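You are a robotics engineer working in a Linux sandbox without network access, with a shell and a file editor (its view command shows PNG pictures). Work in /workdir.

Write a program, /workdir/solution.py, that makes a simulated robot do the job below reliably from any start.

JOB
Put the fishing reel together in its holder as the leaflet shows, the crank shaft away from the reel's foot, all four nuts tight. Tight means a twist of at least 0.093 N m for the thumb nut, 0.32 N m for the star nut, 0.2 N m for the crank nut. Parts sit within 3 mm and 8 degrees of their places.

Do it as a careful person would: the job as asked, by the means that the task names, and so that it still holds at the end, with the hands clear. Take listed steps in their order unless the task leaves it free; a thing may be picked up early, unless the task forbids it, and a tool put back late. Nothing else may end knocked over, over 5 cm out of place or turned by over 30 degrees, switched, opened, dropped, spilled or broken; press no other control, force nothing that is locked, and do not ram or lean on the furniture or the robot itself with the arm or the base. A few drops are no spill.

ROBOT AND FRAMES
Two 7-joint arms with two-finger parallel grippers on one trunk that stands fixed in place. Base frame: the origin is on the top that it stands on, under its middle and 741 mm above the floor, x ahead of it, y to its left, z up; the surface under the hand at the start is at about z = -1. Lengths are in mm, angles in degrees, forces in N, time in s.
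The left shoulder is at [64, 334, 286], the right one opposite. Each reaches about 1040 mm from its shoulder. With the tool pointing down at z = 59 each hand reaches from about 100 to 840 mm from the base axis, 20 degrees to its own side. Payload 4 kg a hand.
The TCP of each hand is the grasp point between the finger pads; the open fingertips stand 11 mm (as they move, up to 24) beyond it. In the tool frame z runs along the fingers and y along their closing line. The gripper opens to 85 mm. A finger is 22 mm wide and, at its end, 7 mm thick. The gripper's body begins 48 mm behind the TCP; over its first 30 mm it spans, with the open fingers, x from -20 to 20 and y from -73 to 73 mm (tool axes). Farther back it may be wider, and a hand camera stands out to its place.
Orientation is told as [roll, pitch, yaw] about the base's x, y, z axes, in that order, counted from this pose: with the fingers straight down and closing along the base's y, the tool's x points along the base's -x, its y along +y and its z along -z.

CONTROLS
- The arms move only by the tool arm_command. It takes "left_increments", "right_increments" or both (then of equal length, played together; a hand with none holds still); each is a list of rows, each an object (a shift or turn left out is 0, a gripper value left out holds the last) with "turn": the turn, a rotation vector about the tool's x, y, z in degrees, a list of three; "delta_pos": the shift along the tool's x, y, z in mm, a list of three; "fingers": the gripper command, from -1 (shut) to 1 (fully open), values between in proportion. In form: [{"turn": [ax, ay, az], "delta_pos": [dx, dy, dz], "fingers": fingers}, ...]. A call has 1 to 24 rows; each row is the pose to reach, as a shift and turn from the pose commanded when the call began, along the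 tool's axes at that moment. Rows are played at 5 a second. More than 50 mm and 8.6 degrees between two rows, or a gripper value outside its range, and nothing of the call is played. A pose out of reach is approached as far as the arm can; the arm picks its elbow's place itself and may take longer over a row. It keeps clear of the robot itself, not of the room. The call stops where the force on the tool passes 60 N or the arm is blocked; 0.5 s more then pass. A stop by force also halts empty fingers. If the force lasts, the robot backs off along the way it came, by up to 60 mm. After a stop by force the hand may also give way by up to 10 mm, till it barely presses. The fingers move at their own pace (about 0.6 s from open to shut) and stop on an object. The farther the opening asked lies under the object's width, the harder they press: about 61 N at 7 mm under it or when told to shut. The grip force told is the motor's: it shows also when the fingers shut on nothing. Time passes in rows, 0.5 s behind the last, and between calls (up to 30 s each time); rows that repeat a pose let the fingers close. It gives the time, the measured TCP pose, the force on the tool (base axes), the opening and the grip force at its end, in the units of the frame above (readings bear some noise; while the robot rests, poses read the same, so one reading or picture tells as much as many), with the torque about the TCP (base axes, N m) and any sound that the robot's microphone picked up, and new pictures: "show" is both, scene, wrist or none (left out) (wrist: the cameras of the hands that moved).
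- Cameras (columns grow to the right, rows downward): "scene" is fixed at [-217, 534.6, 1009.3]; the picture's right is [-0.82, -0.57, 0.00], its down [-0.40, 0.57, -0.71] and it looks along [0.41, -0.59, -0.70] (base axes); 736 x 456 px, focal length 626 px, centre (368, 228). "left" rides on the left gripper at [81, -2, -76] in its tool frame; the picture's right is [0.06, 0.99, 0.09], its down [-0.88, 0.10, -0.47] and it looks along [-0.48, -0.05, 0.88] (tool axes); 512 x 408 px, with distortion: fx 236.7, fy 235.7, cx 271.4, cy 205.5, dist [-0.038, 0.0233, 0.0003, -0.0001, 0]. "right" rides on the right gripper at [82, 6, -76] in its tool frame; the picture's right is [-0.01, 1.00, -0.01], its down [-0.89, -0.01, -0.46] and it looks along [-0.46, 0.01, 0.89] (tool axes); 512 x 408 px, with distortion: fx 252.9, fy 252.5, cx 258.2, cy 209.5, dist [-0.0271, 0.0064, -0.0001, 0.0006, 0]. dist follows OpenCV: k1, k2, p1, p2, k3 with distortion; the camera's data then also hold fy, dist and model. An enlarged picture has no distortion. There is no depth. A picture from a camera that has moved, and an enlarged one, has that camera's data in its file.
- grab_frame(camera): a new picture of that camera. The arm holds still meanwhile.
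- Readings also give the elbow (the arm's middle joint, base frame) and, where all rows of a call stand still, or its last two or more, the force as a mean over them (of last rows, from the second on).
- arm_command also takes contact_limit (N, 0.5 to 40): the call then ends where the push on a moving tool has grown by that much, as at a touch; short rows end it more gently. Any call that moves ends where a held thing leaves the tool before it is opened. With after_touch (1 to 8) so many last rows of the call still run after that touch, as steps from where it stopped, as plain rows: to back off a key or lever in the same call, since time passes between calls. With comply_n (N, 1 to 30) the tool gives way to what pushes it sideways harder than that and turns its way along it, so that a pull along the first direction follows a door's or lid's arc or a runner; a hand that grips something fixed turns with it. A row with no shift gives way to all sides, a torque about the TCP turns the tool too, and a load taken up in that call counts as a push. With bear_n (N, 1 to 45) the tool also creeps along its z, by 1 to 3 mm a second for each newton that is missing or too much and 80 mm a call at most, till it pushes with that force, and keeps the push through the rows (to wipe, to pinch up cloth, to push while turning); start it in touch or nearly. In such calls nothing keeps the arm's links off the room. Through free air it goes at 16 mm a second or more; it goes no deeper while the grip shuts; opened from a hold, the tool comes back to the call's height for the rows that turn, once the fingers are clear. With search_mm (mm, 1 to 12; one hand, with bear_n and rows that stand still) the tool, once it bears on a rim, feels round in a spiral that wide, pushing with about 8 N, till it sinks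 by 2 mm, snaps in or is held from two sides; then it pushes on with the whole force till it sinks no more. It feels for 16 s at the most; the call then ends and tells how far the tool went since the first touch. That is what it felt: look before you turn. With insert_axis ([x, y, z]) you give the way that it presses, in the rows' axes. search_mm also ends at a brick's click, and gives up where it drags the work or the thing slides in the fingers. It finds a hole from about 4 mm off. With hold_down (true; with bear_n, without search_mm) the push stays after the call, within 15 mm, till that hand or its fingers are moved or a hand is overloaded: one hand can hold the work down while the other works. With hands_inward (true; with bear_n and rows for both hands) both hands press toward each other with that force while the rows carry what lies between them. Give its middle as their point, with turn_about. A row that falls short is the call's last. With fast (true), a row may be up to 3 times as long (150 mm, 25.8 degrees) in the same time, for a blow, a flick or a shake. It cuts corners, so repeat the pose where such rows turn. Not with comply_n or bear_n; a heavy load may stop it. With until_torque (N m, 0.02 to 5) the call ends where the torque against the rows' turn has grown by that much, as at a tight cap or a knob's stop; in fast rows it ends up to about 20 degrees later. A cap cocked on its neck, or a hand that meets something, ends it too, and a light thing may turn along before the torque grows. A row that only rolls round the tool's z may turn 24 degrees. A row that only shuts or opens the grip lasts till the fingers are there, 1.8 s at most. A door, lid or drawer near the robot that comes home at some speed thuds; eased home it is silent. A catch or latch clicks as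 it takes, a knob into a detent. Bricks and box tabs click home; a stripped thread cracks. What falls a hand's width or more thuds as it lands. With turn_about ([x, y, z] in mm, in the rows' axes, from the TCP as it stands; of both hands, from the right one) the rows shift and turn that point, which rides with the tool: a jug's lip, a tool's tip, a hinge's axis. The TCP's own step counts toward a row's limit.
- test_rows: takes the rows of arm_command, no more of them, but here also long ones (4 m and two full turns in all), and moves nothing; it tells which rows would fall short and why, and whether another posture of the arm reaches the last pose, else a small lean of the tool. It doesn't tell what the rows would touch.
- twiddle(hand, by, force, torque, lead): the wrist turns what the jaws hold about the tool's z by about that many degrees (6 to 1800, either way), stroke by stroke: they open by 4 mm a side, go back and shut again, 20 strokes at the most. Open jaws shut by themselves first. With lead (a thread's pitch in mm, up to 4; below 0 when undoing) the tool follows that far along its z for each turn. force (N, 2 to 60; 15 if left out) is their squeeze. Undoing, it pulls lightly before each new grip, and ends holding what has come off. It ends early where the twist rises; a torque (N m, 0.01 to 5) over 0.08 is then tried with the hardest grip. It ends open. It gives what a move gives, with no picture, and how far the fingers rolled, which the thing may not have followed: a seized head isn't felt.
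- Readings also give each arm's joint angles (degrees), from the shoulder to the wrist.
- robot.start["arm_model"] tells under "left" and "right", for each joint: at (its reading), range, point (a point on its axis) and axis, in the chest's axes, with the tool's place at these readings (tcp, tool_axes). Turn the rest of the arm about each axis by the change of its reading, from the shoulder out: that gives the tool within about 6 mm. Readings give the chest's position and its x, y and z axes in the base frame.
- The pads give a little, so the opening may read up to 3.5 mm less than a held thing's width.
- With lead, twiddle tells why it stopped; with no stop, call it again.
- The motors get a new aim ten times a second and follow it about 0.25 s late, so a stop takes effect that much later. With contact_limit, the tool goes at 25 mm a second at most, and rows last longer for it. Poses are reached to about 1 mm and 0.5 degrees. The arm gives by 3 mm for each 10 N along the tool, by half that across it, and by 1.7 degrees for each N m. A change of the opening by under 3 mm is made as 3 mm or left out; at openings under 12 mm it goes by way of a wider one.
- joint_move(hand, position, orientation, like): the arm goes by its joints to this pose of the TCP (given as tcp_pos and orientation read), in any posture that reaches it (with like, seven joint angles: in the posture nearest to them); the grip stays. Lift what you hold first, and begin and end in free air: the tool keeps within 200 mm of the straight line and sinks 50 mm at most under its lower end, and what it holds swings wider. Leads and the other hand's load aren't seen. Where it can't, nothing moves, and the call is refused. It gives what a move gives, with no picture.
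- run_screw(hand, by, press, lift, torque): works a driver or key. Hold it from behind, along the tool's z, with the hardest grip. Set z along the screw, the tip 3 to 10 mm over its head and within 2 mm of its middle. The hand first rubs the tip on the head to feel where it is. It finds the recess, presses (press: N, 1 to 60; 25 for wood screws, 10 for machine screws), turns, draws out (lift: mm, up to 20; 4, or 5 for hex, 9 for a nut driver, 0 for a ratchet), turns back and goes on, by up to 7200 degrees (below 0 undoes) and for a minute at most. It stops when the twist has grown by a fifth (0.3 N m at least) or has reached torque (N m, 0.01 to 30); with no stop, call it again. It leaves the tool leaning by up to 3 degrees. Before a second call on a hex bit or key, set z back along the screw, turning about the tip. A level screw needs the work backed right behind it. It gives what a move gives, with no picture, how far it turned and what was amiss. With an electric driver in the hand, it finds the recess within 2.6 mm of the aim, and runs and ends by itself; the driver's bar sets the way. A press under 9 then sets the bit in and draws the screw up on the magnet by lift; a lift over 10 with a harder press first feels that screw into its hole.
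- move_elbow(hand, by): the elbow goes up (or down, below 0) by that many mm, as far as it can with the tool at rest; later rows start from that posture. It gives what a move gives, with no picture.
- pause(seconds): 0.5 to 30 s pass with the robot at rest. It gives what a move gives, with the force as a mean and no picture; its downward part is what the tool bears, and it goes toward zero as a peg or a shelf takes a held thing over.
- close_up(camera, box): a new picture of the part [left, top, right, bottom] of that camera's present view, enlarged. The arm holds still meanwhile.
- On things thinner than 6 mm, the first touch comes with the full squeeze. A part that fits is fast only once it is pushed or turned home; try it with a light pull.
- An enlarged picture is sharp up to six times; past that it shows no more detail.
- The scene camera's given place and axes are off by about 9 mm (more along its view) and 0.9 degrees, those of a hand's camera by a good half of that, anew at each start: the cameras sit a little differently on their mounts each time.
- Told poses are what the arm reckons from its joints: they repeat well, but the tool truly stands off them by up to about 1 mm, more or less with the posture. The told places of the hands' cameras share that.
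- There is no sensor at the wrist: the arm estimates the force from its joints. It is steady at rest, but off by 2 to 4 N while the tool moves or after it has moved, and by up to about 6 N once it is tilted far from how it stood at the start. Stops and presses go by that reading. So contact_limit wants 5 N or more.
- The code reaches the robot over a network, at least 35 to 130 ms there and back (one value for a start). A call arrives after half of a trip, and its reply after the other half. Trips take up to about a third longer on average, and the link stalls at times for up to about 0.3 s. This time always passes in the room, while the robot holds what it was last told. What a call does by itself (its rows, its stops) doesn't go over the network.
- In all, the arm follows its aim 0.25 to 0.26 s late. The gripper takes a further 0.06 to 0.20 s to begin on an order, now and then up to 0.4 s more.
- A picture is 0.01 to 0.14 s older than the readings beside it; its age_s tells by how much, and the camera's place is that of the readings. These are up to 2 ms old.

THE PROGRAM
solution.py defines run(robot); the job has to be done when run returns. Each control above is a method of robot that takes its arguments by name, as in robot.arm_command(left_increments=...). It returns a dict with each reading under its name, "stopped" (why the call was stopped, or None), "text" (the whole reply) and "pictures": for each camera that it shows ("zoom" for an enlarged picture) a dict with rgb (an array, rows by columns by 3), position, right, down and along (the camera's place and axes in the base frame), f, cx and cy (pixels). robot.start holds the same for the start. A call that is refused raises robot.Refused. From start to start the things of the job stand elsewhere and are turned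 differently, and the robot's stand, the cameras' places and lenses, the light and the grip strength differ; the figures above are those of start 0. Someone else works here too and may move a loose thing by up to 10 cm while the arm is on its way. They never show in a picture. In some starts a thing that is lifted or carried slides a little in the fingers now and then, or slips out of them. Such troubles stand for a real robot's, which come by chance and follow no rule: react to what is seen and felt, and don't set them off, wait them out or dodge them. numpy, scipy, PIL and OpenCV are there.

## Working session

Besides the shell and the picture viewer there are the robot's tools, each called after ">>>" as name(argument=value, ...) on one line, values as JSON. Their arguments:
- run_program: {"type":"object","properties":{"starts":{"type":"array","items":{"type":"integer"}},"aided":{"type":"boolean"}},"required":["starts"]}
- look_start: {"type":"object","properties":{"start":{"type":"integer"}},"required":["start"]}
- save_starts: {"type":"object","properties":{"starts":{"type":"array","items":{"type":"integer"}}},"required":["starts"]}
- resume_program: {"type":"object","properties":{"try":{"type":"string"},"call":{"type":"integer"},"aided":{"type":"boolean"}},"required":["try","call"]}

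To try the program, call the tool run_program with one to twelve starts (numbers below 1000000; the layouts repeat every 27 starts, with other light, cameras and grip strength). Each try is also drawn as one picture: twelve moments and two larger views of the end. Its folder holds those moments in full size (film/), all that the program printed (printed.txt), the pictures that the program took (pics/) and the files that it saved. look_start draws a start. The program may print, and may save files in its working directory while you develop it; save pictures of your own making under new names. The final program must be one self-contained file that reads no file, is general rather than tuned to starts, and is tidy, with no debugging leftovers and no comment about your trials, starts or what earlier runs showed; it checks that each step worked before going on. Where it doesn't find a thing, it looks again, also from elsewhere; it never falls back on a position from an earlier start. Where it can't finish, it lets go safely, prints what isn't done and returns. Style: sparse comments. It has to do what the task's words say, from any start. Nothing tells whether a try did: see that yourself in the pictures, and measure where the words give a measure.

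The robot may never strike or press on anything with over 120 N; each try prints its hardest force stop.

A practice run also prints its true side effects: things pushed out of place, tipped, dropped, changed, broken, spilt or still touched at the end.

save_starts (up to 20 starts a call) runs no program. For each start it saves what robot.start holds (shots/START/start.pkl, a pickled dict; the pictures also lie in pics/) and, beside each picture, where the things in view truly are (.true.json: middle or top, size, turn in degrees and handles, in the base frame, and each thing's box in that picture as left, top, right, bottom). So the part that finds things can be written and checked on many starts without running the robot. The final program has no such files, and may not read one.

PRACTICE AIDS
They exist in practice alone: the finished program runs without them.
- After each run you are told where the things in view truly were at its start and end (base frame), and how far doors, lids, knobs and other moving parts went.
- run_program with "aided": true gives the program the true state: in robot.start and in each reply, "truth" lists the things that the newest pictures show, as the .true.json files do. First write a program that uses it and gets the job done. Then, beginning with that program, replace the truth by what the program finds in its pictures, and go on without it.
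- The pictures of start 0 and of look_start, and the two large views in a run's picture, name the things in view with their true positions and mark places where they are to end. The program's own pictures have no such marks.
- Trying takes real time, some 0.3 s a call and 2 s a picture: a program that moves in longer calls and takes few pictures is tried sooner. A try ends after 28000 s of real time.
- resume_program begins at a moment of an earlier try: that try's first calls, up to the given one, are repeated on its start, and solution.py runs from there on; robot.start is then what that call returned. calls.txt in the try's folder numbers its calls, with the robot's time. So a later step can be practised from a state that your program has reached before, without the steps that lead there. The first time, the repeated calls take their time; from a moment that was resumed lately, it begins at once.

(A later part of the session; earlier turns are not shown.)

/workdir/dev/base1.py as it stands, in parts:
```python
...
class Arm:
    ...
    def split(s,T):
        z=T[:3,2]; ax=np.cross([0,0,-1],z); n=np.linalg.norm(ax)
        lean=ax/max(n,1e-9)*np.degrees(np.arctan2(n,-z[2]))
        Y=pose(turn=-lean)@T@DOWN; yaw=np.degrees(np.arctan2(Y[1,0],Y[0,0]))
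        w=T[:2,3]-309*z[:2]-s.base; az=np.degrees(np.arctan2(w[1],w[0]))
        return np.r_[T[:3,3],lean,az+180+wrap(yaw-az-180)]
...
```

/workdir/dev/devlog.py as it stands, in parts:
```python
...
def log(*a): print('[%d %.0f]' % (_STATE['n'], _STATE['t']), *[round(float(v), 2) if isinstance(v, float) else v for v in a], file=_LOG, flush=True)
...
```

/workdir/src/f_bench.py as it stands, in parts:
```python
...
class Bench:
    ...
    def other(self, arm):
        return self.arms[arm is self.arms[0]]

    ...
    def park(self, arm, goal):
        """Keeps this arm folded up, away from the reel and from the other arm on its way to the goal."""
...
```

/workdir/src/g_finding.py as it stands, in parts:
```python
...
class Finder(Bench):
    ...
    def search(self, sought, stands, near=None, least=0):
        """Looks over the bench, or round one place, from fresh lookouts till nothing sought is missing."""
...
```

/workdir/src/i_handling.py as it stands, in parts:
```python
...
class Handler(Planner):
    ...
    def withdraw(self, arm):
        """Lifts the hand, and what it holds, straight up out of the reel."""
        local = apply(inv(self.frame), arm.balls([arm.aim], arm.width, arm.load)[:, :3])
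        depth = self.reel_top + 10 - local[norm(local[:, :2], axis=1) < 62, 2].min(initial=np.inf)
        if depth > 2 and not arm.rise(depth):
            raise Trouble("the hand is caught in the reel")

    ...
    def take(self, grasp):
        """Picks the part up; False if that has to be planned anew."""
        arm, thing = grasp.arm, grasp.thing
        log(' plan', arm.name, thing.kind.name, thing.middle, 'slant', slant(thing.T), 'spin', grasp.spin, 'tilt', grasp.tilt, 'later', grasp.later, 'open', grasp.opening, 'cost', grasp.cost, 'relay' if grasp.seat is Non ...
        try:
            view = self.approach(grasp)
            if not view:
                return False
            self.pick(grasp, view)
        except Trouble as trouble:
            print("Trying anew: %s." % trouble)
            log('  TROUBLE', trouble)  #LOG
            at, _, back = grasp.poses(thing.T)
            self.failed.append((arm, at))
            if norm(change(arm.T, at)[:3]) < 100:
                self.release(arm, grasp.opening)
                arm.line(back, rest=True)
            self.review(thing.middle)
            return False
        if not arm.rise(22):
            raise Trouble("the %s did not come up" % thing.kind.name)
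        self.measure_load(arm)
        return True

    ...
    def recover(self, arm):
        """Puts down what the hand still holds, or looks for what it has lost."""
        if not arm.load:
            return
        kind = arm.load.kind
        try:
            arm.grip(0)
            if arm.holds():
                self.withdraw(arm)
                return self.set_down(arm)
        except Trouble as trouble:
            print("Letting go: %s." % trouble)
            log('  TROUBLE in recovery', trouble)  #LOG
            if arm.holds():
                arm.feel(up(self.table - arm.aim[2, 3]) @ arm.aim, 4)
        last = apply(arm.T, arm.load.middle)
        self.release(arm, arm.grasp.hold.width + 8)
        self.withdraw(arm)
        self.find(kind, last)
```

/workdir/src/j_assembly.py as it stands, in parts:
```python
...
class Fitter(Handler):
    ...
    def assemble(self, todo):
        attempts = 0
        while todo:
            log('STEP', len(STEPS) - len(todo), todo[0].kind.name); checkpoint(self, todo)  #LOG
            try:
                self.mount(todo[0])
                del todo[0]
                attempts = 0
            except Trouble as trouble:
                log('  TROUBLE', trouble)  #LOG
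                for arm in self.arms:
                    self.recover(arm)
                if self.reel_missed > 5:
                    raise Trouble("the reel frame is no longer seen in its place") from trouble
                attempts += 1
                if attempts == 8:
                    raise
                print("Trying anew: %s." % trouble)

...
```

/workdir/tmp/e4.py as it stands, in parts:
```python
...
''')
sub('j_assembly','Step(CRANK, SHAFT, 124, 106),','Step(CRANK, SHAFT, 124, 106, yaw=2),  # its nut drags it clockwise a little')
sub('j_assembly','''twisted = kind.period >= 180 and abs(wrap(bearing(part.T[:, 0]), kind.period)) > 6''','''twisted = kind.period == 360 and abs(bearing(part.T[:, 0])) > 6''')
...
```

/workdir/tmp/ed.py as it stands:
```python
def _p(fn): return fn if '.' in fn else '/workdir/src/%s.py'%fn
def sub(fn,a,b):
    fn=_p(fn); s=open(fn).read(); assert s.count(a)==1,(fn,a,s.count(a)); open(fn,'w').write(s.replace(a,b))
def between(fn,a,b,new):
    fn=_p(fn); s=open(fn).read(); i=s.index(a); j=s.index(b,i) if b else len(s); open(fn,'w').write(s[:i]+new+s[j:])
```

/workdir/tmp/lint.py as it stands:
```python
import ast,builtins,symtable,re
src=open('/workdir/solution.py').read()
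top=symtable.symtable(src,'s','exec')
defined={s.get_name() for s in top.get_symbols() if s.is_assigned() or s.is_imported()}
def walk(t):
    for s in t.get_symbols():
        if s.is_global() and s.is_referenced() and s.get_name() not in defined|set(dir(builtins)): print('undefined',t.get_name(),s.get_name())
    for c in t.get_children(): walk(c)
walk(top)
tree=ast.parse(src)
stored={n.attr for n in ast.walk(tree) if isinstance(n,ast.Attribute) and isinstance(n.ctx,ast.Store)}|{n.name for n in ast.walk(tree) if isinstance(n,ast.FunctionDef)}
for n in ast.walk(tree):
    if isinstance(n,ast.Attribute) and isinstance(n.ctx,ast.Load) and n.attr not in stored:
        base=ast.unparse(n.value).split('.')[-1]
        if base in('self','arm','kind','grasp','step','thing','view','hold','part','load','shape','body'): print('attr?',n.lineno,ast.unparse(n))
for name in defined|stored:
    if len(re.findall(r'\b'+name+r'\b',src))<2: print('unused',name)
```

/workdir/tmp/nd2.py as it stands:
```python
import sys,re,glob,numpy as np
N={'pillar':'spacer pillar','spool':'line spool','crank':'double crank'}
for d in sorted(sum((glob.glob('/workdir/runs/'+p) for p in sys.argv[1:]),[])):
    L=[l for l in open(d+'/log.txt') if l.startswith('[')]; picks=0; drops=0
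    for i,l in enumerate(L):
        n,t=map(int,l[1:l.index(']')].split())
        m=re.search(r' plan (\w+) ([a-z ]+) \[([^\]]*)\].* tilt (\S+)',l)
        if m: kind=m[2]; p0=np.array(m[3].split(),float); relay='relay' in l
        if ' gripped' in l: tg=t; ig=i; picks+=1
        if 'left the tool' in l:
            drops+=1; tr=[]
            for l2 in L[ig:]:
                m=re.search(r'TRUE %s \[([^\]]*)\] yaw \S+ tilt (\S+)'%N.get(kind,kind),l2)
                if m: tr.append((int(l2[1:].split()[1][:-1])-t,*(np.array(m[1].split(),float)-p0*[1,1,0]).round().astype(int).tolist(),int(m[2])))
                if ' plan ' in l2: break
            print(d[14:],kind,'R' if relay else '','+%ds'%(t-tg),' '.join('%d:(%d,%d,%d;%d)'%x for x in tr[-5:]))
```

View /workdir/tmp/s.png

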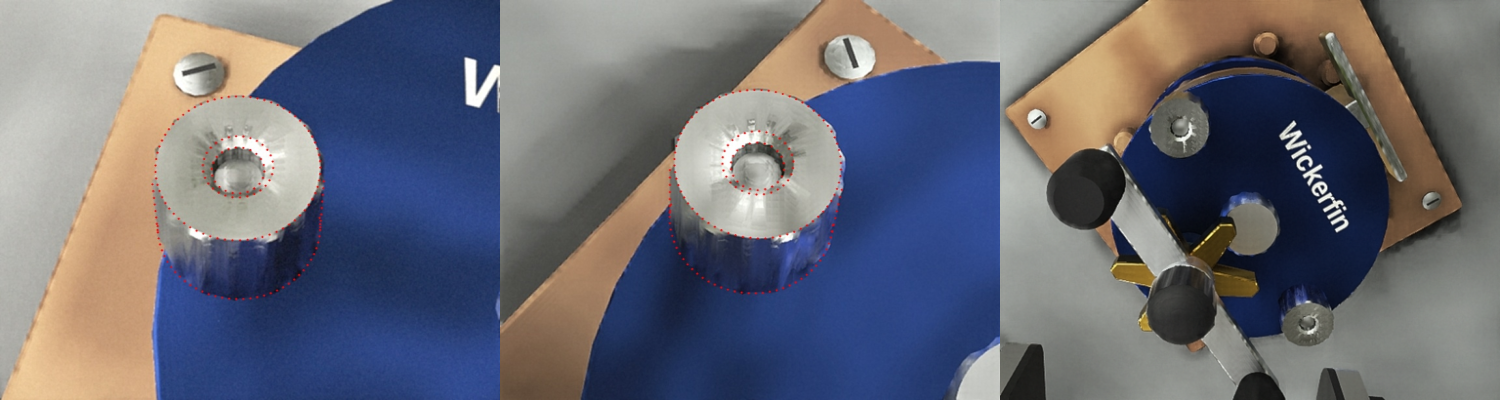

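```bash
cd /workdir; cat build.py; cat src/a_geometry.py; sed -n 60,226p src/e_arm.py
```

```text
"""build.py [final] [extra files]: joins src/*.py into solution.py"""
import glob,sys,re
final='final' in sys.argv
extra=[a for a in sys.argv[1:] if a.endswith('.py')]
out=[]
for f in sorted(glob.glob('/workdir/src/?_*.py')):
    for l in open(f).read().rstrip('\n').split('\n'):
        if l.endswith('#DEV') or (final and l.endswith('#LOG')): continue
        out.append(l)
s='\n'.join(out)+'\n'
if not final:
    s="import os\nos.environ['OPENBLAS_NUM_THREADS']='1'\n"+s+open('/workdir/dev/devlog.py').read()
for f in extra: s+=open(f).read()
open('/workdir/solution.py','w').write(s); compile(s,'solution.py','exec'); print(len(s.split('\n')),'lines')
"""Puts the fishing reel together in its holder, in the order of the leaflet.

Parts are found and measured by fitting their edges to the hand cameras' pictures.
Lengths are in mm, angles in degrees; poses are 4 x 4 matrices in the base frame.
"""
from contextlib import suppress
from copy import copy
from functools import cached_property, lru_cache
from itertools import islice, product
from operator import attrgetter, itemgetter

import cv2
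import numpy as np
from numpy.linalg import inv, norm
from scipy import ndimage
from scipy.optimize import least_squares
from scipy.spatial import ConvexHull
from scipy.spatial.transform import Rotation


# ---------------------------------------------------------------- geometry

def pose(shift=(0, 0, 0), turn=(0, 0, 0)):
    T = np.eye(4)
    T[:3, :3] = cv2.Rodrigues(np.radians(np.array(turn, float)))[0]
    T[:3, 3] = shift
    return T


def rz(angle):
    return pose(turn=(0, 0, angle))


def ry(angle):
    return pose(turn=(0, angle, 0))


def rx(angle):
    return pose(turn=(angle, 0, 0))


def up(height):
    return pose((0, 0, height))


def apply(T, points):
    return np.asarray(points) @ T[:3, :3].T + T[:3, 3]


def turn_of(T):
    return Rotation.from_matrix(T[:3, :3]).as_rotvec(degrees=True)


def wrap(angle, period=360):
    return (angle + period / 2) % period - period / 2


def bearing(v):
    return np.degrees(np.arctan2(v[1], v[0]))


def heading(angle):
    return np.array([np.cos(np.radians(angle)), np.sin(np.radians(angle)), 0 * angle]).T


def unit(v):
    return v / np.maximum(norm(v, axis=-1, keepdims=True), 1e-9)


def swing(a, b):
    """The shortest turn that takes direction a to direction b."""
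    axis = np.cross(a, b)
    return unit(axis) * np.degrees(np.arctan2(norm(axis), np.dot(a, b)))


def nudge(T, x):
    """T shifted and turned about its origin, along the base's axes."""
    return pose(T[:3, 3] + x[:3], x[3:6]) @ pose(-T[:3, 3]) @ T


def change(A, B):
    """The nudge that takes A to B."""
    return np.r_[B[:3, 3] - A[:3, 3], turn_of(B @ inv(A))]


def slant(T):
    return np.degrees(np.arccos(np.clip(T[2, 2], -1, 1)))


def lattice(reach, step, a=(1, 0, 0), b=(0, 1, 0)):
    ticks = step * np.arange(-round(reach / step), round(reach / step) + 1.)
    return (ticks[:, None, None] * np.array(a) + ticks[:, None] * np.array(b)).reshape(-1, 3)


Z = np.array([0., 0., 1.])
FLAT = np.array([1., 1., 0.])
DOWN = ry(180)
first, scoring = itemgetter(0), attrgetter("score")


def tool(place, yaw, tilt=0):
    """A tool pose whose camera faces along yaw; a positive tilt raises the camera."""
    return pose(place) @ rz(yaw) @ ry(tilt) @ DOWN

class Arm:
    def __init__(self, robot, name):
        self.robot, self.name = robot, name
        self.side = 1 if name == "left" else -1
        start = robot.start
        self.shoulder = start["chest position"] + start["arm_model"][name]["point"][0] * FLAT
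        self.read(start)
        self.aim = self.T
        self.lens = robot.grab_frame(camera=name)["pictures"][name]
        self.mount = inv(self.T) @ camera_pose(self.lens)
        self.correction = np.eye(4)
        self.grey = np.median(self.lens["rgb"][:250], axis=(0, 1))
        self.load = self.load_seen = self.grasp = None
        self.sag = 0

    def read(self, reply):
        turn = Rotation.from_euler("xyz", reply[self.name + "_orientation"], degrees=True)
        self.T = pose(reply[self.name + "_tcp_pos"], turn.as_rotvec(degrees=True)) @ DOWN
        self.force = np.array(reply[self.name + "_wrist_force"])
        self.twist = reply[self.name + "_torque"][2]
        self.elbow = np.array(reply[self.name + "_elbow"])
        self.joints = np.array(reply[self.name + "_joint angles"])
        self.width = reply[self.name + "_width"]
        self.stopped = reply["stopped"]
        note_reply(self, reply)  #LOG
        return reply

    def wrist(self, T):
        return T[:3, 3] - HAND * T[:3, 2] - self.shoulder

    def posture(self, T):
        """The joint angles at T with the elbow straight up."""
        wrist = self.wrist(T)
        span, azimuth = norm(wrist), bearing(wrist)
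        bend = np.arccos(np.clip((span ** 2 - UPPER_ARM ** 2 - FOREARM ** 2) / (2 * UPPER_ARM * FOREARM), -1, 1))
        lean, bend = np.degrees([np.arccos(wrist[2] / span) - np.arcsin(FOREARM * np.sin(bend) / span), bend])
        rest = (rz(azimuth) @ ry(lean + bend)).T @ T
        return np.array([-self.side * azimuth, lean, 0, bend, self.side * bearing(rest[:, 2]), slant(rest),
                         -self.side * bearing(rest[2])])

    def raised_elbow(self, T):
        lean = np.radians(self.posture(T)[1])
        return UPPER_ARM * (np.sin(lean) * unit(self.wrist(T) * FLAT) + np.cos(lean) * Z)

    def strain(self, T):
        """How near the joints come to their ends at T, from 0 (nowhere) to 1 (out of reach) and more."""
        ends = abs(self.posture(T)[[0, 4, 5, 6]] - [0, 0, 64, 0]) / [160, 100, 50, 165]
        return max(*ends, abs(norm(self.wrist(T)) - 491) / 240)

    def reach(self, T, joints):
        """Goes to T by the joints; False if the robot will not."""
        angles = Rotation.from_matrix((T @ DOWN)[:3, :3]).as_euler("xyz", degrees=True)
        before = self.joints, _STATE['t']  #LOG
        try:
            self.read(self.robot.joint_move(hand=self.name, position=T[:3, 3].tolist(), orientation=angles.tolist(),
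                                            like=joints.tolist()))
        except self.robot.Refused:
            log('      REFUSED', self.name, self.joints, joints, T[:3, 3])  #LOG
            return False
        log('      hop', self.name, abs(self.joints - before[0]).max(), _STATE['t'] - before[1], abs(self.joints - joints).max(), norm(change(T, self.T)))  #LOG
        self.aim = self.T
        return True

    def straighten(self):
        """Raises the elbow, which swings out as the tool turns, in steps that leave the tool where it is."""
        T = self.aim
        for remaining in range(int(abs(self.joints[2]) / 28), 0, -1):
            if not self.reach(T, self.joints + (self.posture(T) - self.joints) / (remaining + 0.2)) or self.stopped:
                return

    def hop(self, poses):
        """As many of the poses as lie on one straight move of the joints."""
        joints = (np.array([self.posture(T) for T in poses]) - self.posture(self.aim)) * [1, 1, 1, 1, 1, 0.7, 0.25]
        for count in range(2, len(poses) + 1):
            direction = unit(joints[count - 1])
            if norm(joints[:count] - np.outer(joints[:count] @ direction, direction), axis=1).max() > 0.8:
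                return poses[:count - 1]
        return poses

    def holds(self):
        return bool(self.load) and self.width > self.grasp.hold.width - 4.5

    def coordinates(self, T):
        """Azimuth and radius of the wrist, height of the TCP, and the tool's lean and yaw against the arm."""
        wrist = self.wrist(T)
        local = rz(-bearing(wrist)) @ T
        lean = swing(-Z, local[:3, 2])
        yaw = wrap(bearing((pose(turn=-lean) @ local)[:, 0]))
        return np.r_[bearing(wrist), norm(wrist[:2]), T[2, 3], lean, yaw]

    def placed(self, c):
        """The pose with these coordinates, its radius kept within reach."""
        T = rz(c[0]) @ pose(turn=c[3:6]) @ rz(c[6] + 180) @ DOWN
        rise = c[2] - HAND * T[2, 2] - self.shoulder[2]
        radius = np.clip(c[1], *np.sqrt((np.array([258, 724]) ** 2 - rise ** 2).clip(0)))
        T[:3, 3] = self.shoulder + radius * heading(c[0]) + rise * Z + HAND * T[:3, 2]
        return T

    def path(self, stops, step):
        poses = []
        for a, b in zip(stops, stops[1:]):
            probe = [self.placed(c) for c in np.linspace(a, b, 9)]
            moves = np.array([change(A, B) for A, B in zip(probe, probe[1:])])
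            count = 8 * max(norm(moves[:, :3], axis=1).max() / step, norm(moves[:, 3:], axis=1).max() / 8.2)
            poses += [self.placed(c) for c in np.linspace(a, b, int(count + 0.99) + 1)[1:]]
        return poses

    def balls(self, poses, width, load=None, margin=MARGIN):
        """The arm, its hand and the load at each of the poses, with a margin that grows away from the fingertips."""
        hand = np.vstack([hand_balls(width), [*apply(self.mount @ self.correction, -16 * Z), 22]])
        hand[:, 3] += margin * (14 + tip(width) - hand[:, 2])
        if load:
            hand = np.vstack([hand, np.insert(apply(load.T, load.shape.skin), 3, 0, axis=1)])
        balls = []
        for T in poses:
            elbow = self.raised_elbow(T)
            limbs = self.shoulder + np.r_[np.linspace(self.wrist(T), elbow, 6)[1:], np.linspace(elbow / 2, elbow, 4)]
            balls += [np.c_[apply(T, hand[:, :3]), hand[:, 3]], np.insert(limbs, 3, 56, axis=1)]
        return np.vstack(balls)

    def links(self, T=None):
        """The arm as bodies, as it stands or as it would stand at T."""
        T, elbow = (self.T, self.elbow) if T is None else (T, self.shoulder + self.raised_elbow(T))
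        wrist, palm = apply(T, -HAND * Z), apply(T, -110 * Z)
        return [link(self.shoulder, elbow, 62), link(elbow, wrist, 58), link(wrist, palm, 48), Body(GRIPPER, T)]

    def play(self, poses, width=None, step=48, **options):
        """Goes through the poses; False if the arm was stopped or fell short."""
        poses = [T for A, B in zip([self.aim] + poses, poses) for T in between(A, B, step)]
        for i in range(0, len(poses), 24):
            rows = []
            for T in poses[i:i + 24]:
                move = inv(self.aim) @ T
                rows.append({"delta_pos": move[:3, 3].tolist(), "turn": turn_of(move).tolist()})
                if width is not None:
                    rows[-1]["fingers"] = float(np.clip(2 * width / OPEN - 1, -1, 1))
            reply = self.read(self.robot.arm_command(**{self.name + "_increments": rows}, **options))
            if self.stopped or "out of reach" in reply["text"]:
                self.aim = self.T
                return False
            self.aim = T
        return True

    def line(self, goal, step=12, width=None, rest=False, **options):
        arrived = self.play((1 + 2 * rest) * [goal], width, step, **options)
        if arrived and rest:
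            self.aim = nudge(self.aim, 0.4 * change(self.aim, self.T))
        return arrived

    def roll(self, angle, step=23.5, **options):
        count = int(abs(angle) / step) + 1
        return self.play([self.aim @ rz(angle * (k + 1) / count) for k in range(count)], **options)

    def feel(self, goal, step):
        """Goes toward the goal till the tool touches something; True if it did."""
        return not self.line(goal, step, contact_limit=8)

    def rise(self, height):
        return self.line(up(height) @ self.aim, 10, rest=True)

    def work_in(self):
        """Feels round with a light push, so that the load sinks home, and eases off again."""
        self.play(2 * [self.aim], bear_n=8, search_mm=2)
        self.rise(2)
        self.aim = self.T
```

```bash
cd /workdir; python3 - <<'EOF'
import glob,re,collections
c=collections.Counter()
for f in sorted(glob.glob('runs/0[345][1469]_*/log.txt')):
    if f.split('/')[1][:3] not in ('036','039','044','051','054'): continue
    k=0;name=None
    for l in open(f):
        m=re.search(r'STEP \d+ (.*)',l)
        if m or ' END ' in l:
            if k: c[name,k]+=1
            k=0; name=m and m[1]
        if 'RETRY' in l: k+=1
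print(sorted(c.items()))
EOF
cd tmp; python3 nd2.py "05[14]*" | cut -c1-170
```

```text
[(('bridge plate', 1), 5), (('bridge plate', 2), 1), (('bridge plate', 3), 4), (('bridge plate', 8), 1), (('crank', 4), 1), (('crank nut', 1), 1), (('crank nut', 3), 1), (('drag collar', 4), 1), (('gear cover', 3), 1), (('pillar', 3), 1), (('thumb nut', 1), 3), (('thumb nut', 5), 1)]
051_start217 star nut R +4s 
051_start217 star nut R +6s 
051_start220 pillar  +13s 
051_start220 gear cover  +5s 
051_start220 crank nut  +5s 
051_start221 crank R +7s 
051_start222 thumb nut R +2s 
051_start222 thumb nut R +7s 
051_start226 crank nut  +9s 
054_start229 large gear  +3s 
054_start229 crank nut R +10s 
054_start231 spool  +2s 
054_start234 pillar  +1s 
054_start234 spool  +5s 
054_start234 small gear  +3s 
054_start234 thumb nut  +5s 
054_start235 gear cover R +27s 
```

```bash
cd /workdir/tmp; cat > e3.py <<'EOF'
from ed import *
sub('j_assembly',"""            try:
                self.withdraw(arm)
                self.park(arm, self.other(arm).aim)
            except Trouble as trouble:""","""            try:
                self.recover(arm)
                self.withdraw(arm)
                self.park(arm, self.other(arm).aim)
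            except (Trouble, self.robot.Refused) as trouble:""")
sub('j_assembly',"""    except Trouble as trouble:
        print("Stopped:""","""    except (Trouble, robot.Refused) as trouble:
        print("Stopped:""")
EOF
python3 e3.py; cd ..; python3 build.py; python3 tmp/lint.py | grep -v "undefined top"; cp -r src old/src_055
```

```text
2374 lines
unused __getattr__
```

>>> run_program(starts=[238,239,240,241,242,243,244,245,246,247])

```text
start 238: the program ran to its end; ended at 2117 s after 1397 calls; force stops 0; side effects: none; picture: runs/055_start238/film.png
truly, at the start (base frame, mm): spacer pillar middle [361.0, -48.0, 18.0], turned -120.0 degrees; spacer pillar middle [279.0, 150.0, 18.0], turned 81.0 degrees; spacer pillar middle [228.0, -148.0, 18.0], turned 81.0 degrees; line spool middle [256.0, 195.0, 33.0], turned 41.0 degrees; bridge plate middle [519.0, -147.0, 30.0], turned -95.0 degrees; small gear middle [490.0, -396.0, 4.0], turned 156.0 degrees; large gear middle [314.0, 58.0, 3.0], turned 55.0 degrees; drag collar middle [211.0, -381.0, 8.0], turned -58.0 degrees; gear cover middle [316.0, -535.0, 12.0], turned -43.0 degrees; double crank middle [226.0, -224.0, 14.0], turned 179.0 degrees; thumb nut middle [252.0, -301.0, 5.0], turned 50.0 degrees; thumb nut middle [286.0, 20.0, 5.0], turned 35.0 degrees; star nut middle [460.0, -283.0, 4.0], turned -144.0 degrees; crank nut middle [529.0, -290.0, 7.0], turned 10.0 degrees; reel frame middle [378.0, -177.0, 62.0], turned -92.0 degrees; spool block middle [508.0, 29.0, 11.0], turned -72.0 degrees
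truly, at the end (base frame, mm): spacer pillar middle [370.0, -215.0, 54.0], turned -139.0 degrees; spacer pillar middle [334.0, -173.0, 54.0], turned -44.0 degrees; line spool middle [372.0, -176.0, 57.0], turned 49.0 degrees; bridge plate middle [372.0, -177.0, 106.0], turned -93.0 degrees; small gear middle [373.0, -176.0, 86.0], turned 152.0 degrees; large gear middle [349.0, -175.0, 84.0], turned -9.0 degrees; drag collar middle [349.0, -175.0, 98.0], turned -81.0 degrees; gear cover middle [372.0, -176.0, 93.0], turned -94.0 degrees; double crank middle [349.0, -176.0, 135.0], turned 87.0 degrees; thumb nut middle [370.0, -215.0, 105.0], turned 81.0 degrees; thumb nut middle [375.0, -137.0, 105.0], turned 84.0 degrees; star nut middle [349.0, -175.0, 114.0], turned 55.0 degrees; crank nut middle [349.0, -175.0, 136.0], turned 127.0 degrees
Trying anew: the spool did not come up.
Trying anew: the left arm was held up on its way.

start 239: the program ran to its end; ended at 1909 s after 1288 calls; force stops 0; side effects: none; picture: runs/055_start239/film.png
truly, at the start (base frame, mm): spacer pillar middle [456.0, -67.0, 11.0], turned 72.0 degrees; spacer pillar middle [249.0, 201.0, -3.0], turned 124.0 degrees; spacer pillar middle [301.0, 235.0, 11.0], turned -14.0 degrees; line spool middle [433.0, -4.0, 26.0], turned -124.0 degrees; bridge plate middle [531.0, 416.0, 23.0], turned -31.0 degrees; small gear middle [342.0, 329.0, -3.0], turned -110.0 degrees; large gear middle [214.0, 179.0, -4.0], turned -58.0 degrees; drag collar middle [206.0, 266.0, 1.0], turned -171.0 degrees; gear cover middle [66.0, 143.0, 5.0], turned 84.0 degrees; double crank middle [192.0, -165.0, 7.0], turned 34.0 degrees; thumb nut middle [377.0, 265.0, -2.0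], turned 76.0 degrees; thumb nut middle [222.0, -13.0, -2.0], turned 171.0 degrees; star nut middle [406.0, 129.0, -3.0], turned -34.0 degrees; crank nut middle [608.0, 58.0, 0.0], turned 80.0 degrees; leaflet middle [519.0, -194.0, 124.0], turned -133.0 degrees; spool block middle [574.0, 176.0, 4.0], turned -114.0 degrees
truly, at the end (base frame, mm):

start 240: the program ran to its end; ended at 1892 s after 1268 calls; force stops 0; side effects: none; picture: runs/055_start240/film.png
truly, at the start (base frame, mm): spacer pillar middle [291.0, 239.0, 31.0], turned 143.0 degrees; spacer pillar middle [481.0, 469.0, 15.0], turned -164.0 degrees; spacer pillar middle [266.0, 295.0, 15.0], turned 83.0 degrees; line spool middle [36.0, 239.0, 30.0], turned 86.0 degrees; bridge plate middle [199.0, 462.0, 27.0], turned 69.0 degrees; small gear middle [142.0, -12.0, 1.0], turned -141.0 degrees; large gear middle [383.0, -187.0, 0.0], turned 151.0 degrees; drag collar middle [452.0, 197.0, 5.0], turned -24.0 degrees; gear cover middle [265.0, -89.0, 9.0], turned 94.0 degrees; double crank middle [493.0, -67.0, 11.0], turned -101.0 degrees; thumb nut middle [454.0, 95.0, 2.0], turned -79.0 degrees; thumb nut middle [200.0, 276.0, 2.0], turned 51.0 degrees; star nut middle [504.0, 388.0, 1.0], turned -105.0 degrees; crank nut middle [296.0, 17.0, 4.0], turned 170.0 degrees; reel frame middle [324.0, 172.0, 59.0], turned -93.0 degrees; spool block middle [402.0, 417.0, 8.0], turned -96.0 degrees
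truly, at the end (base frame, mm): spacer pillar middle [323.0, 213.0, 51.0], turned 155.0 degrees; spacer pillar middle [280.0, 178.0, 51.0], turned 41.0 degrees; spacer pillar middle [315.0, 136.0, 51.0], turned 63.0 degrees; line spool middle [319.0, 174.0, 54.0], turned 95.0 degrees; bridge plate middle [319.0, 174.0, 103.0], turned -96.0 degrees; drag collar middle [295.0, 177.0, 95.0], turned -16.0 degrees; gear cover middle [319.0, 174.0, 90.0], turned -96.0 degrees; double crank middle [295.0, 176.0, 132.0], turned -94.0 degrees; thumb nut middle [323.0, 213.0, 102.0], turned 5.0 degrees; thumb nut middle [315.0, 135.0, 102.0], turned 111.0 degrees; star nut middle [295.0, 177.0, 111.0], turned -18.0 degrees; crank nut middle [295.0, 177.0, 133.0], turned -86.0 degrees
Trying anew: the right arm was held up on its way.

start 241: the program ran to its end; ended at 1556 s after 1130 calls; force stops 0; side effects: none; picture: runs/055_start241/film.png
truly, at the start (base frame, mm): spacer pillar middle [280.0, -202.0, 15.0], turned 164.0 degrees; spacer pillar middle [487.0, -72.0, 15.0], turned -46.0 degrees; spacer pillar middle [365.0, 100.0, 27.0], turned -90.0 degrees; line spool middle [178.0, 40.0, 30.0], turned 173.0 degrees; bridge plate middle [97.0, -144.0, 27.0], turned -132.0 degrees; small gear middle [366.0, 98.0, 1.0], turned -38.0 degrees; large gear middle [398.0, 46.0, -1.0], turned -71.0 degrees; drag collar middle [459.0, -168.0, 4.0], turned 19.0 degrees; gear cover middle [479.0, -367.0, 8.0], turned 133.0 degrees; double crank middle [562.0, -109.0, 10.0], turned 135.0 degrees; thumb nut middle [379.0, -300.0, 2.0], turned 167.0 degrees; thumb nut middle [306.0, -226.0, 2.0], turned -62.0 degrees; star nut middle [316.0,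 147.0, 1.0], turned -128.0 degrees; crank nut middle [565.0, -311.0, 3.0], turned 174.0 degrees; leaflet middle [520.0, 157.0, 127.0], turned -50.0 degrees; reel frame middle [322.0, -97.0, 59.0], turned -49.0 degrees
truly, at the end (base frame, mm): spacer pillar middle [285.0, -122.0, 51.0], turned 156.0 degrees; spacer pillar middle [293.0, -67.0, 51.0], turned -84.0 degrees; spacer pillar middle [340.0, -129.0, 51.0], turned -127.0 degrees; line spool middle [316.0, -98.0, 54.0], turned -180.0 degrees; bridge plate middle [317.0, -99.0, 103.0], turned -53.0 degrees; large gear middle [297.0, -113.0, 81.0], turned -79.0 degrees; drag collar middle [297.0, -113.0, 95.0], turned 41.0 degrees; gear cover middle [317.0, -98.0, 90.0], turned -52.0 degrees; double crank middle [298.0, -113.0, 132.0], turned -54.0 degrees; thumb nut middle [340.0, -129.0, 101.0], turned 167.0 degrees; thumb nut middle [293.0, -67.0, 102.0], turned 34.0 degrees; star nut middle [297.0, -113.0, 110.0], turned -61.0 degrees; crank nut middle [297.0, -113.0, 133.0], turned -51.0 degrees; float carton middle [269.0, 444.0, 45.0], turned -48.0 degrees

start 242: the program ran to its end; ended at 1659 s after 1162 calls; force stops 0; side effects: none; picture: runs/055_start242/film.png
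truly, at the start (base frame, mm): spacer pillar middle [502.0, 106.0, 13.0], turned -1.0 degrees; spacer pillar middle [450.0, -203.0, 13.0], turned -106.0 degrees; spacer pillar middle [229.0, -176.0, 13.0], turned -42.0 degrees; line spool middle [234.0, 198.0, 28.0], turned -123.0 degrees; bridge plate middle [472.0, -105.0, 25.0], turned -156.0 degrees; small gear middle [331.0, 71.0, -1.0], turned -38.0 degrees; large gear middle [333.0, -302.0, -3.0], turned -129.0 degrees; drag collar middle [275.0, -41.0, 2.0], turned -106.0 degrees; gear cover middle [251.0, -407.0, 6.0], turned 95.0 degrees; double crank middle [206.0, -270.0, 8.0], turned -84.0 degrees; thumb nut middle [416.0, -397.0, 0.0], turned -81.0 degrees; thumb nut middle [454.0, -247.0, 0.0], turned 85.0 degrees; star nut middle [166.0, -159.0, -1.0], turned 88.0 degrees; crank nut middle [431.0, -342.0, 1.0], turned 89.0 degrees; spool block middle [427.0, 59.0, 6.0], turned -59.0 degrees; leaflet middle [675.0, -209.0, 126.0], turned -84.0 degrees
truly, at the end (base frame, mm): spacer pillar middle [342.0, -125.0, 49.0], turned 0.0 degrees; spacer pillar middle [303.0, -165.0, 49.0], turned 165.0 degrees; spacer pillar middle [343.0, -203.0, 49.0], turned -102.0 degrees; line spool middle [342.0, -164.0, 52.0], turned -105.0 degrees; bridge plate middle [342.0, -165.0, 101.0], turned -89.0 degrees; large gear middle [318.0, -166.0, 79.0], turned -52.0 degrees; drag collar middle [317.0, -166.0, 93.0], turned -64.0 degrees; gear cover middle [342.0, -164.0, 88.0], turned -88.0 degrees; double crank middle [318.0, -165.0, 130.0], turned -86.0 degrees; thumb nut middle [343.0, -203.0, 100.0], turned -56.0 degrees; thumb nut middle [341.0, -125.0, 100.0], turned -138.0 degrees; star nut middle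 [318.0, -165.0, 109.0], turned -166.0 degrees; crank nut middle [318.0, -165.0, 131.0], turned -144.0 degrees
Trying anew: the drag collar has moved.

start 243: the program ran to its end; ended at 1788 s after 1164 calls; force stops 0; side effects: none; picture: runs/055_start243/film.png
truly, at the start (base frame, mm): spacer pillar middle [417.0, -141.0, 19.0], turned -127.0 degrees; spacer pillar middle [163.0, -73.0, 19.0], turned 52.0 degrees; spacer pillar middle [248.0, -304.0, 35.0], turned 94.0 degrees; line spool middle [486.0, -169.0, 34.0], turned 42.0 degrees; bridge plate middle [163.0, 57.0, 31.0], turned 72.0 degrees; small gear middle [390.0, -410.0, 5.0], turned 11.0 degrees; large gear middle [459.0, -372.0, 3.0], turned -25.0 degrees; drag collar middle [426.0, -182.0, 8.0], turned 129.0 degrees; gear cover middle [197.0, -419.0, 12.0], turned -9.0 degrees; double crank middle [182.0, -286.0, 14.0], turned 91.0 degrees; thumb nut middle [258.0, -153.0, 6.0], turned 73.0 degrees; thumb nut middle [311.0, -131.0, 6.0], turned -134.0 degrees; star nut middle [347.0, -467.0, 5.0], turned -44.0 degrees; crank nut middle [421.0, -512.0, 7.0], turned -19.0 degrees; spool block middle [427.0, -18.0, 12.0], turned -103.0 degrees; float carton middle [631.0, 185.0, 49.0], turned -86.0 degrees
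truly, at the end (base frame, mm): spacer pillar middle [278.0, -258.0, 55.0], turned -161.0 degrees; spacer pillar middle [315.0, -299.0, 55.0], turned 50.0 degrees; line spool middle [317.0, -260.0, 58.0], turned 115.0 degrees; bridge plate middle [316.0, -260.0, 107.0], turned -93.0 degrees; large gear middle [292.0, -259.0, 85.0], turned -19.0 degrees; drag collar middle [292.0, -259.0, 99.0], turned 127.0 degrees; gear cover middle [316.0, -261.0, 94.0], turned -93.0 degrees; double crank middle [293.0, -259.0, 136.0], turned -96.0 degrees; thumb nut middle [315.0, -299.0, 105.0], turned 123.0 degrees; thumb nut middle [318.0, -221.0, 106.0], turned 10.0 degrees; star nut middle [292.0, -259.0, 114.0], turned 96.0 degrees; crank nut middle [292.0, -259.0, 137.0], turned 102.0 degrees

start 244: the program ran to its end; ended at 1782 s after 1230 calls; force stops 0; side effects: none; picture: runs/055_start244/film.png
truly, at the start (base frame, mm): spacer pillar middle [359.0, 39.0, 17.0], turned 14.0 degrees; spacer pillar middle [507.0, -65.0, 17.0], turned 1.0 degrees; spacer pillar middle [465.0, -66.0, 17.0], turned 77.0 degrees; line spool middle [179.0, -112.0, 30.0], turned 61.0 degrees; bridge plate middle [49.0, -182.0, 29.0], turned 40.0 degrees; small gear middle [233.0, -208.0, 3.0], turned 59.0 degrees; large gear middle [303.0, 94.0, 2.0], turned 142.0 degrees; drag collar middle [493.0, -140.0, 7.0], turned -22.0 degrees; gear cover middle [562.0, -345.0, 11.0], turned -115.0 degrees; double crank middle [411.0, -192.0, 13.0], turned -63.0 degrees; thumb nut middle [142.0, 78.0, 4.0], turned 138.0 degrees; thumb nut middle [374.0, 8.0, 4.0], turned -64.0 degrees; star nut middle [272.0, -373.0, 3.0], turned -18.0 degrees; crank nut middle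 [553.0, -136.0, 6.0], turned -25.0 degrees; leaflet middle [535.0, 164.0, 130.0], turned -43.0 degrees; reel frame middle [299.0, -76.0, 61.0], turned -46.0 degrees
truly, at the end (base frame, mm): spacer pillar middle [265.0, -104.0, 53.0], turned 56.0 degrees; spacer pillar middle [268.0, -49.0, 53.0], turned 43.0 degrees; spacer pillar middle [321.0, -107.0, 53.0], turned 44.0 degrees; line spool middle [294.0, -79.0, 56.0], turned 35.0 degrees; bridge plate middle [294.0, -78.0, 105.0], turned -48.0 degrees; large gear middle [276.0, -94.0, 83.0], turned 125.0 degrees; drag collar middle [275.0, -94.0, 97.0], turned -9.0 degrees; gear cover middle [294.0, -78.0, 92.0], turned -49.0 degrees; double crank middle [276.0, -94.0, 134.0], turned -50.0 degrees; thumb nut middle [268.0, -49.0, 104.0], turned -160.0 degrees; thumb nut middle [320.0, -107.0, 104.0], turned 68.0 degrees; star nut middle [276.0, -94.0, 113.0], turned -44.0 degrees; crank nut middle [276.0, -94.0, 135.0], turned 80.0 degrees; float carton middle [235.0, 450.0, 82.0], turned -38.0 degrees; leaflet middle [535.0, 164.0, 130.0], turned -43.0 degrees
Trying anew: the left arm was held up on its way.

start 245: the program ran to its end; ended at 1830 s after 1230 calls; force stops 0; side effects: none; picture: runs/055_start245/film.png
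truly, at the start (base frame, mm): spacer pillar middle [349.0, 86.0, 11.0], turned 101.0 degrees; spacer pillar middle [139.0, 90.0, 11.0], turned -43.0 degrees; spacer pillar middle [169.0, -145.0, 11.0], turned 149.0 degrees; line spool middle [317.0, 252.0, 26.0], turned 120.0 degrees; bridge plate middle [-54.0, 168.0, 23.0], turned 63.0 degrees; small gear middle [173.0, 321.0, -3.0], turned 48.0 degrees; large gear middle [202.0, 89.0, -4.0], turned 110.0 degrees; drag collar middle [279.0, -237.0, 1.0], turned -3.0 degrees; gear cover middle [421.0, -121.0, 5.0], turned -132.0 degrees; double crank middle [375.0, 141.0, 7.0], turned -67.0 degrees; thumb nut middle [500.0, -29.0, -2.0], turned -7.0 degrees; thumb nut middle [475.0, -272.0, -2.0], turned -63.0 degrees; star nut middle [597.0, -181.0, -3.0], turned 96.0 degrees; crank nut middle [102.0, 90.0, 0.0], turned 140.0 degrees; leaflet middle [586.0, 145.0, 124.0], turned -48.0 degrees; float carton middle [267.0, 515.0, 131.0], turned -160.0 degrees
truly, at the end (base frame, mm): spacer pillar middle [261.0, 22.0, 47.0], turned 107.0 degrees; spacer pillar middle [253.0, -32.0, 47.0], turned -6.0 degrees; spacer pillar middle [307.0, -40.0, 47.0], turned 172.0 degrees; line spool middle [284.0, -9.0, 50.0], turned -177.0 degrees; bridge plate middle [285.0, -9.0, 99.0], turned -53.0 degrees; drag collar middle [265.0, -24.0, 91.0], turned -71.0 degrees; gear cover middle [284.0, -9.0, 86.0], turned -54.0 degrees; double crank middle [266.0, -24.0, 128.0], turned -53.0 degrees; thumb nut middle [261.0, 22.0, 98.0], turned 36.0 degrees; thumb nut middle [307.0, -40.0, 98.0], turned -28.0 degrees; star nut middle [265.0, -24.0, 107.0], turned -168.0 degrees; crank nut middle [266.0, -24.0, 129.0], turned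 171.0 degrees; float carton middle [267.0, 515.0, 131.0], turned -160.0 degrees
Trying anew: the right arm was held up on its way.
Trying anew: the thumb nut has moved.

start 246: the program ran to its end; ended at 1501 s after 1066 calls; force stops 0; side effects: none; picture: runs/055_start246/film.png
truly, at the start (base frame, mm): spacer pillar middle [432.0, 293.0, 16.0], turned -55.0 degrees; spacer pillar middle [570.0, -33.0, 16.0], turned 174.0 degrees; spacer pillar middle [514.0, -125.0, 16.0], turned 147.0 degrees; line spool middle [208.0, 127.0, 31.0], turned -41.0 degrees; bridge plate middle [117.0, -33.0, 28.0], turned 16.0 degrees; small gear middle [479.0, -344.0, 2.0], turned 158.0 degrees; large gear middle [370.0, 285.0, 1.0], turned -70.0 degrees; drag collar middle [454.0, -190.0, 6.0], turned -138.0 degrees; gear cover middle [380.0, -342.0, 10.0], turned -132.0 degrees; double crank middle [527.0, -253.0, 12.0], turned -77.0 degrees; thumb nut middle [496.0, -75.0, 3.0], turned -128.0 degrees; thumb nut middle [551.0, -119.0, 3.0], turned 46.0 degrees; star nut middle [515.0, 68.0, 2.0], turned -5.0 degrees; crank nut middle [285.0, -266.0, 5.0], turned 76.0 degrees; float carton middle [663.0, 384.0, 46.0], turned 52.0 degrees; reel frame middle [372.0, -44.0, 60.0], turned -89.0 degrees
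truly, at the end (base frame, mm): spacer pillar middle [328.0, -41.0, 52.0], turned -101.0 degrees; spacer pillar middle [366.0, -81.0, 52.0], turned -97.0 degrees; line spool middle [367.0, -42.0, 55.0], turned -29.0 degrees; bridge plate middle [368.0, -42.0, 104.0], turned -91.0 degrees; large gear middle [344.0, -41.0, 82.0], turned -130.0 degrees; drag collar middle [344.0, -42.0, 96.0], turned -155.0 degrees; gear cover middle [368.0, -42.0, 91.0], turned -92.0 degrees; double crank middle [343.0, -42.0, 133.0], turned 90.0 degrees; thumb nut middle [366.0, -81.0, 103.0], turned -97.0 degrees; thumb nut middle [368.0, -3.0, 103.0], turned 130.0 degrees; star nut middle [344.0, -42.0, 112.0], turned 63.0 degrees; crank nut middle [344.0, -42.0, 134.0], turned -178.0 degrees

start 247: the program ran to its end; ended at 1958 s after 1304 calls; force stops 0; side effects: none; picture: runs/055_start247/film.png
truly, at the start (base frame, mm): spacer pillar middle [416.0, -200.0, -3.0], turned -93.0 degrees; spacer pillar middle [184.0, -247.0, 11.0], turned -176.0 degrees; spacer pillar middle [317.0, -305.0, 11.0], turned -21.0 degrees; line spool middle [471.0, -244.0, 26.0], turned 24.0 degrees; bridge plate middle [136.0, 53.0, 23.0], turned 88.0 degrees; small gear middle [226.0, 9.0, -3.0], turned -68.0 degrees; large gear middle [394.0, -395.0, -4.0], turned 75.0 degrees; drag collar middle [384.0, -480.0, 1.0], turned 1.0 degrees; gear cover middle [267.0, -526.0, 5.0], turned -96.0 degrees; double crank middle [444.0, -557.0, 7.0], turned -79.0 degrees; thumb nut middle [233.0, -55.0, -2.0], turned -90.0 degrees; thumb nut middle [145.0, -326.0, -2.0], turned 160.0 degrees; star nut middle [347.0, -363.0, -3.0], turned -31.0 degrees; crank nut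 middle [355.0, -121.0, 0.0], turned -95.0 degrees; spool block middle [410.0, -22.0, 4.0], turned -72.0 degrees; reel frame middle [317.0, -218.0, 55.0], turned -123.0 degrees
truly, at the end (base frame, mm): spacer pillar middle [282.0, -191.0, 47.0], turned -116.0 degrees; spacer pillar middle [338.0, -184.0, 47.0], turned 147.0 degrees; spacer pillar middle [289.0, -246.0, 47.0], turned 31.0 degrees; line spool middle [313.0, -215.0, 50.0], turned 61.0 degrees; bridge plate middle [314.0, -215.0, 99.0], turned -128.0 degrees; small gear middle [313.0, -215.0, 79.0], turned 177.0 degrees; large gear middle [294.0, -201.0, 78.0], turned 57.0 degrees; drag collar middle [295.0, -200.0, 92.0], turned -9.0 degrees; gear cover middle [313.0, -215.0, 87.0], turned -128.0 degrees; double crank middle [294.0, -200.0, 129.0], turned 51.0 degrees; thumb nut middle [338.0, -185.0, 98.0], turned -8.0 degrees; thumb nut middle [289.0, -246.0, 98.0], turned -173.0 degrees; star nut middle [295.0, -200.0, 107.0], turned -15.0 degrees; crank nut middle [295.0, -200.0, 130.0], turned 171.0 degrees
```

```bash
cd /workdir; ls; cat build.py; wc src/*
```

```text
build.py
dev
old
pics
runs
shots
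solution.py
src
start0
tmp
"""build.py [final] [extra files]: joins src/*.py into solution.py"""
import glob,sys,re
final='final' in sys.argv
extra=[a for a in sys.argv[1:] if a.endswith('.py')]
out=[]
for f in sorted(glob.glob('/workdir/src/?_*.py')):
    for l in open(f).read().rstrip('\n').split('\n'):
        if l.endswith('#DEV') or (final and l.endswith('#LOG')): continue
        out.append(l)
s='\n'.join(out)+'\n'
if not final:
    s="import os\nos.environ['OPENBLAS_NUM_THREADS']='1'\n"+s+open('/workdir/dev/devlog.py').read()
for f in extra: s+=open(f).read()
open('/workdir/solution.py','w').write(s); compile(s,'solution.py','exec'); print(len(s.split('\n')),'lines')
   103    348   2656 src/a_geometry.py
   194   1148   8805 src/b_shape.py
   190   1212   9500 src/c_parts.py
   191   1202   9156 src/d_vision.py
   250   1434  11517 src/e_arm.py
   148    888   7289 src/f_bench.py
   449   3077  24907 src/g_finding.py
   308   2254  17477 src/h_grasps.py
   188   1092   9737 src/i_handling.py
   287   1583  13860 src/j_assembly.py
  2308  14238 114904 total
```

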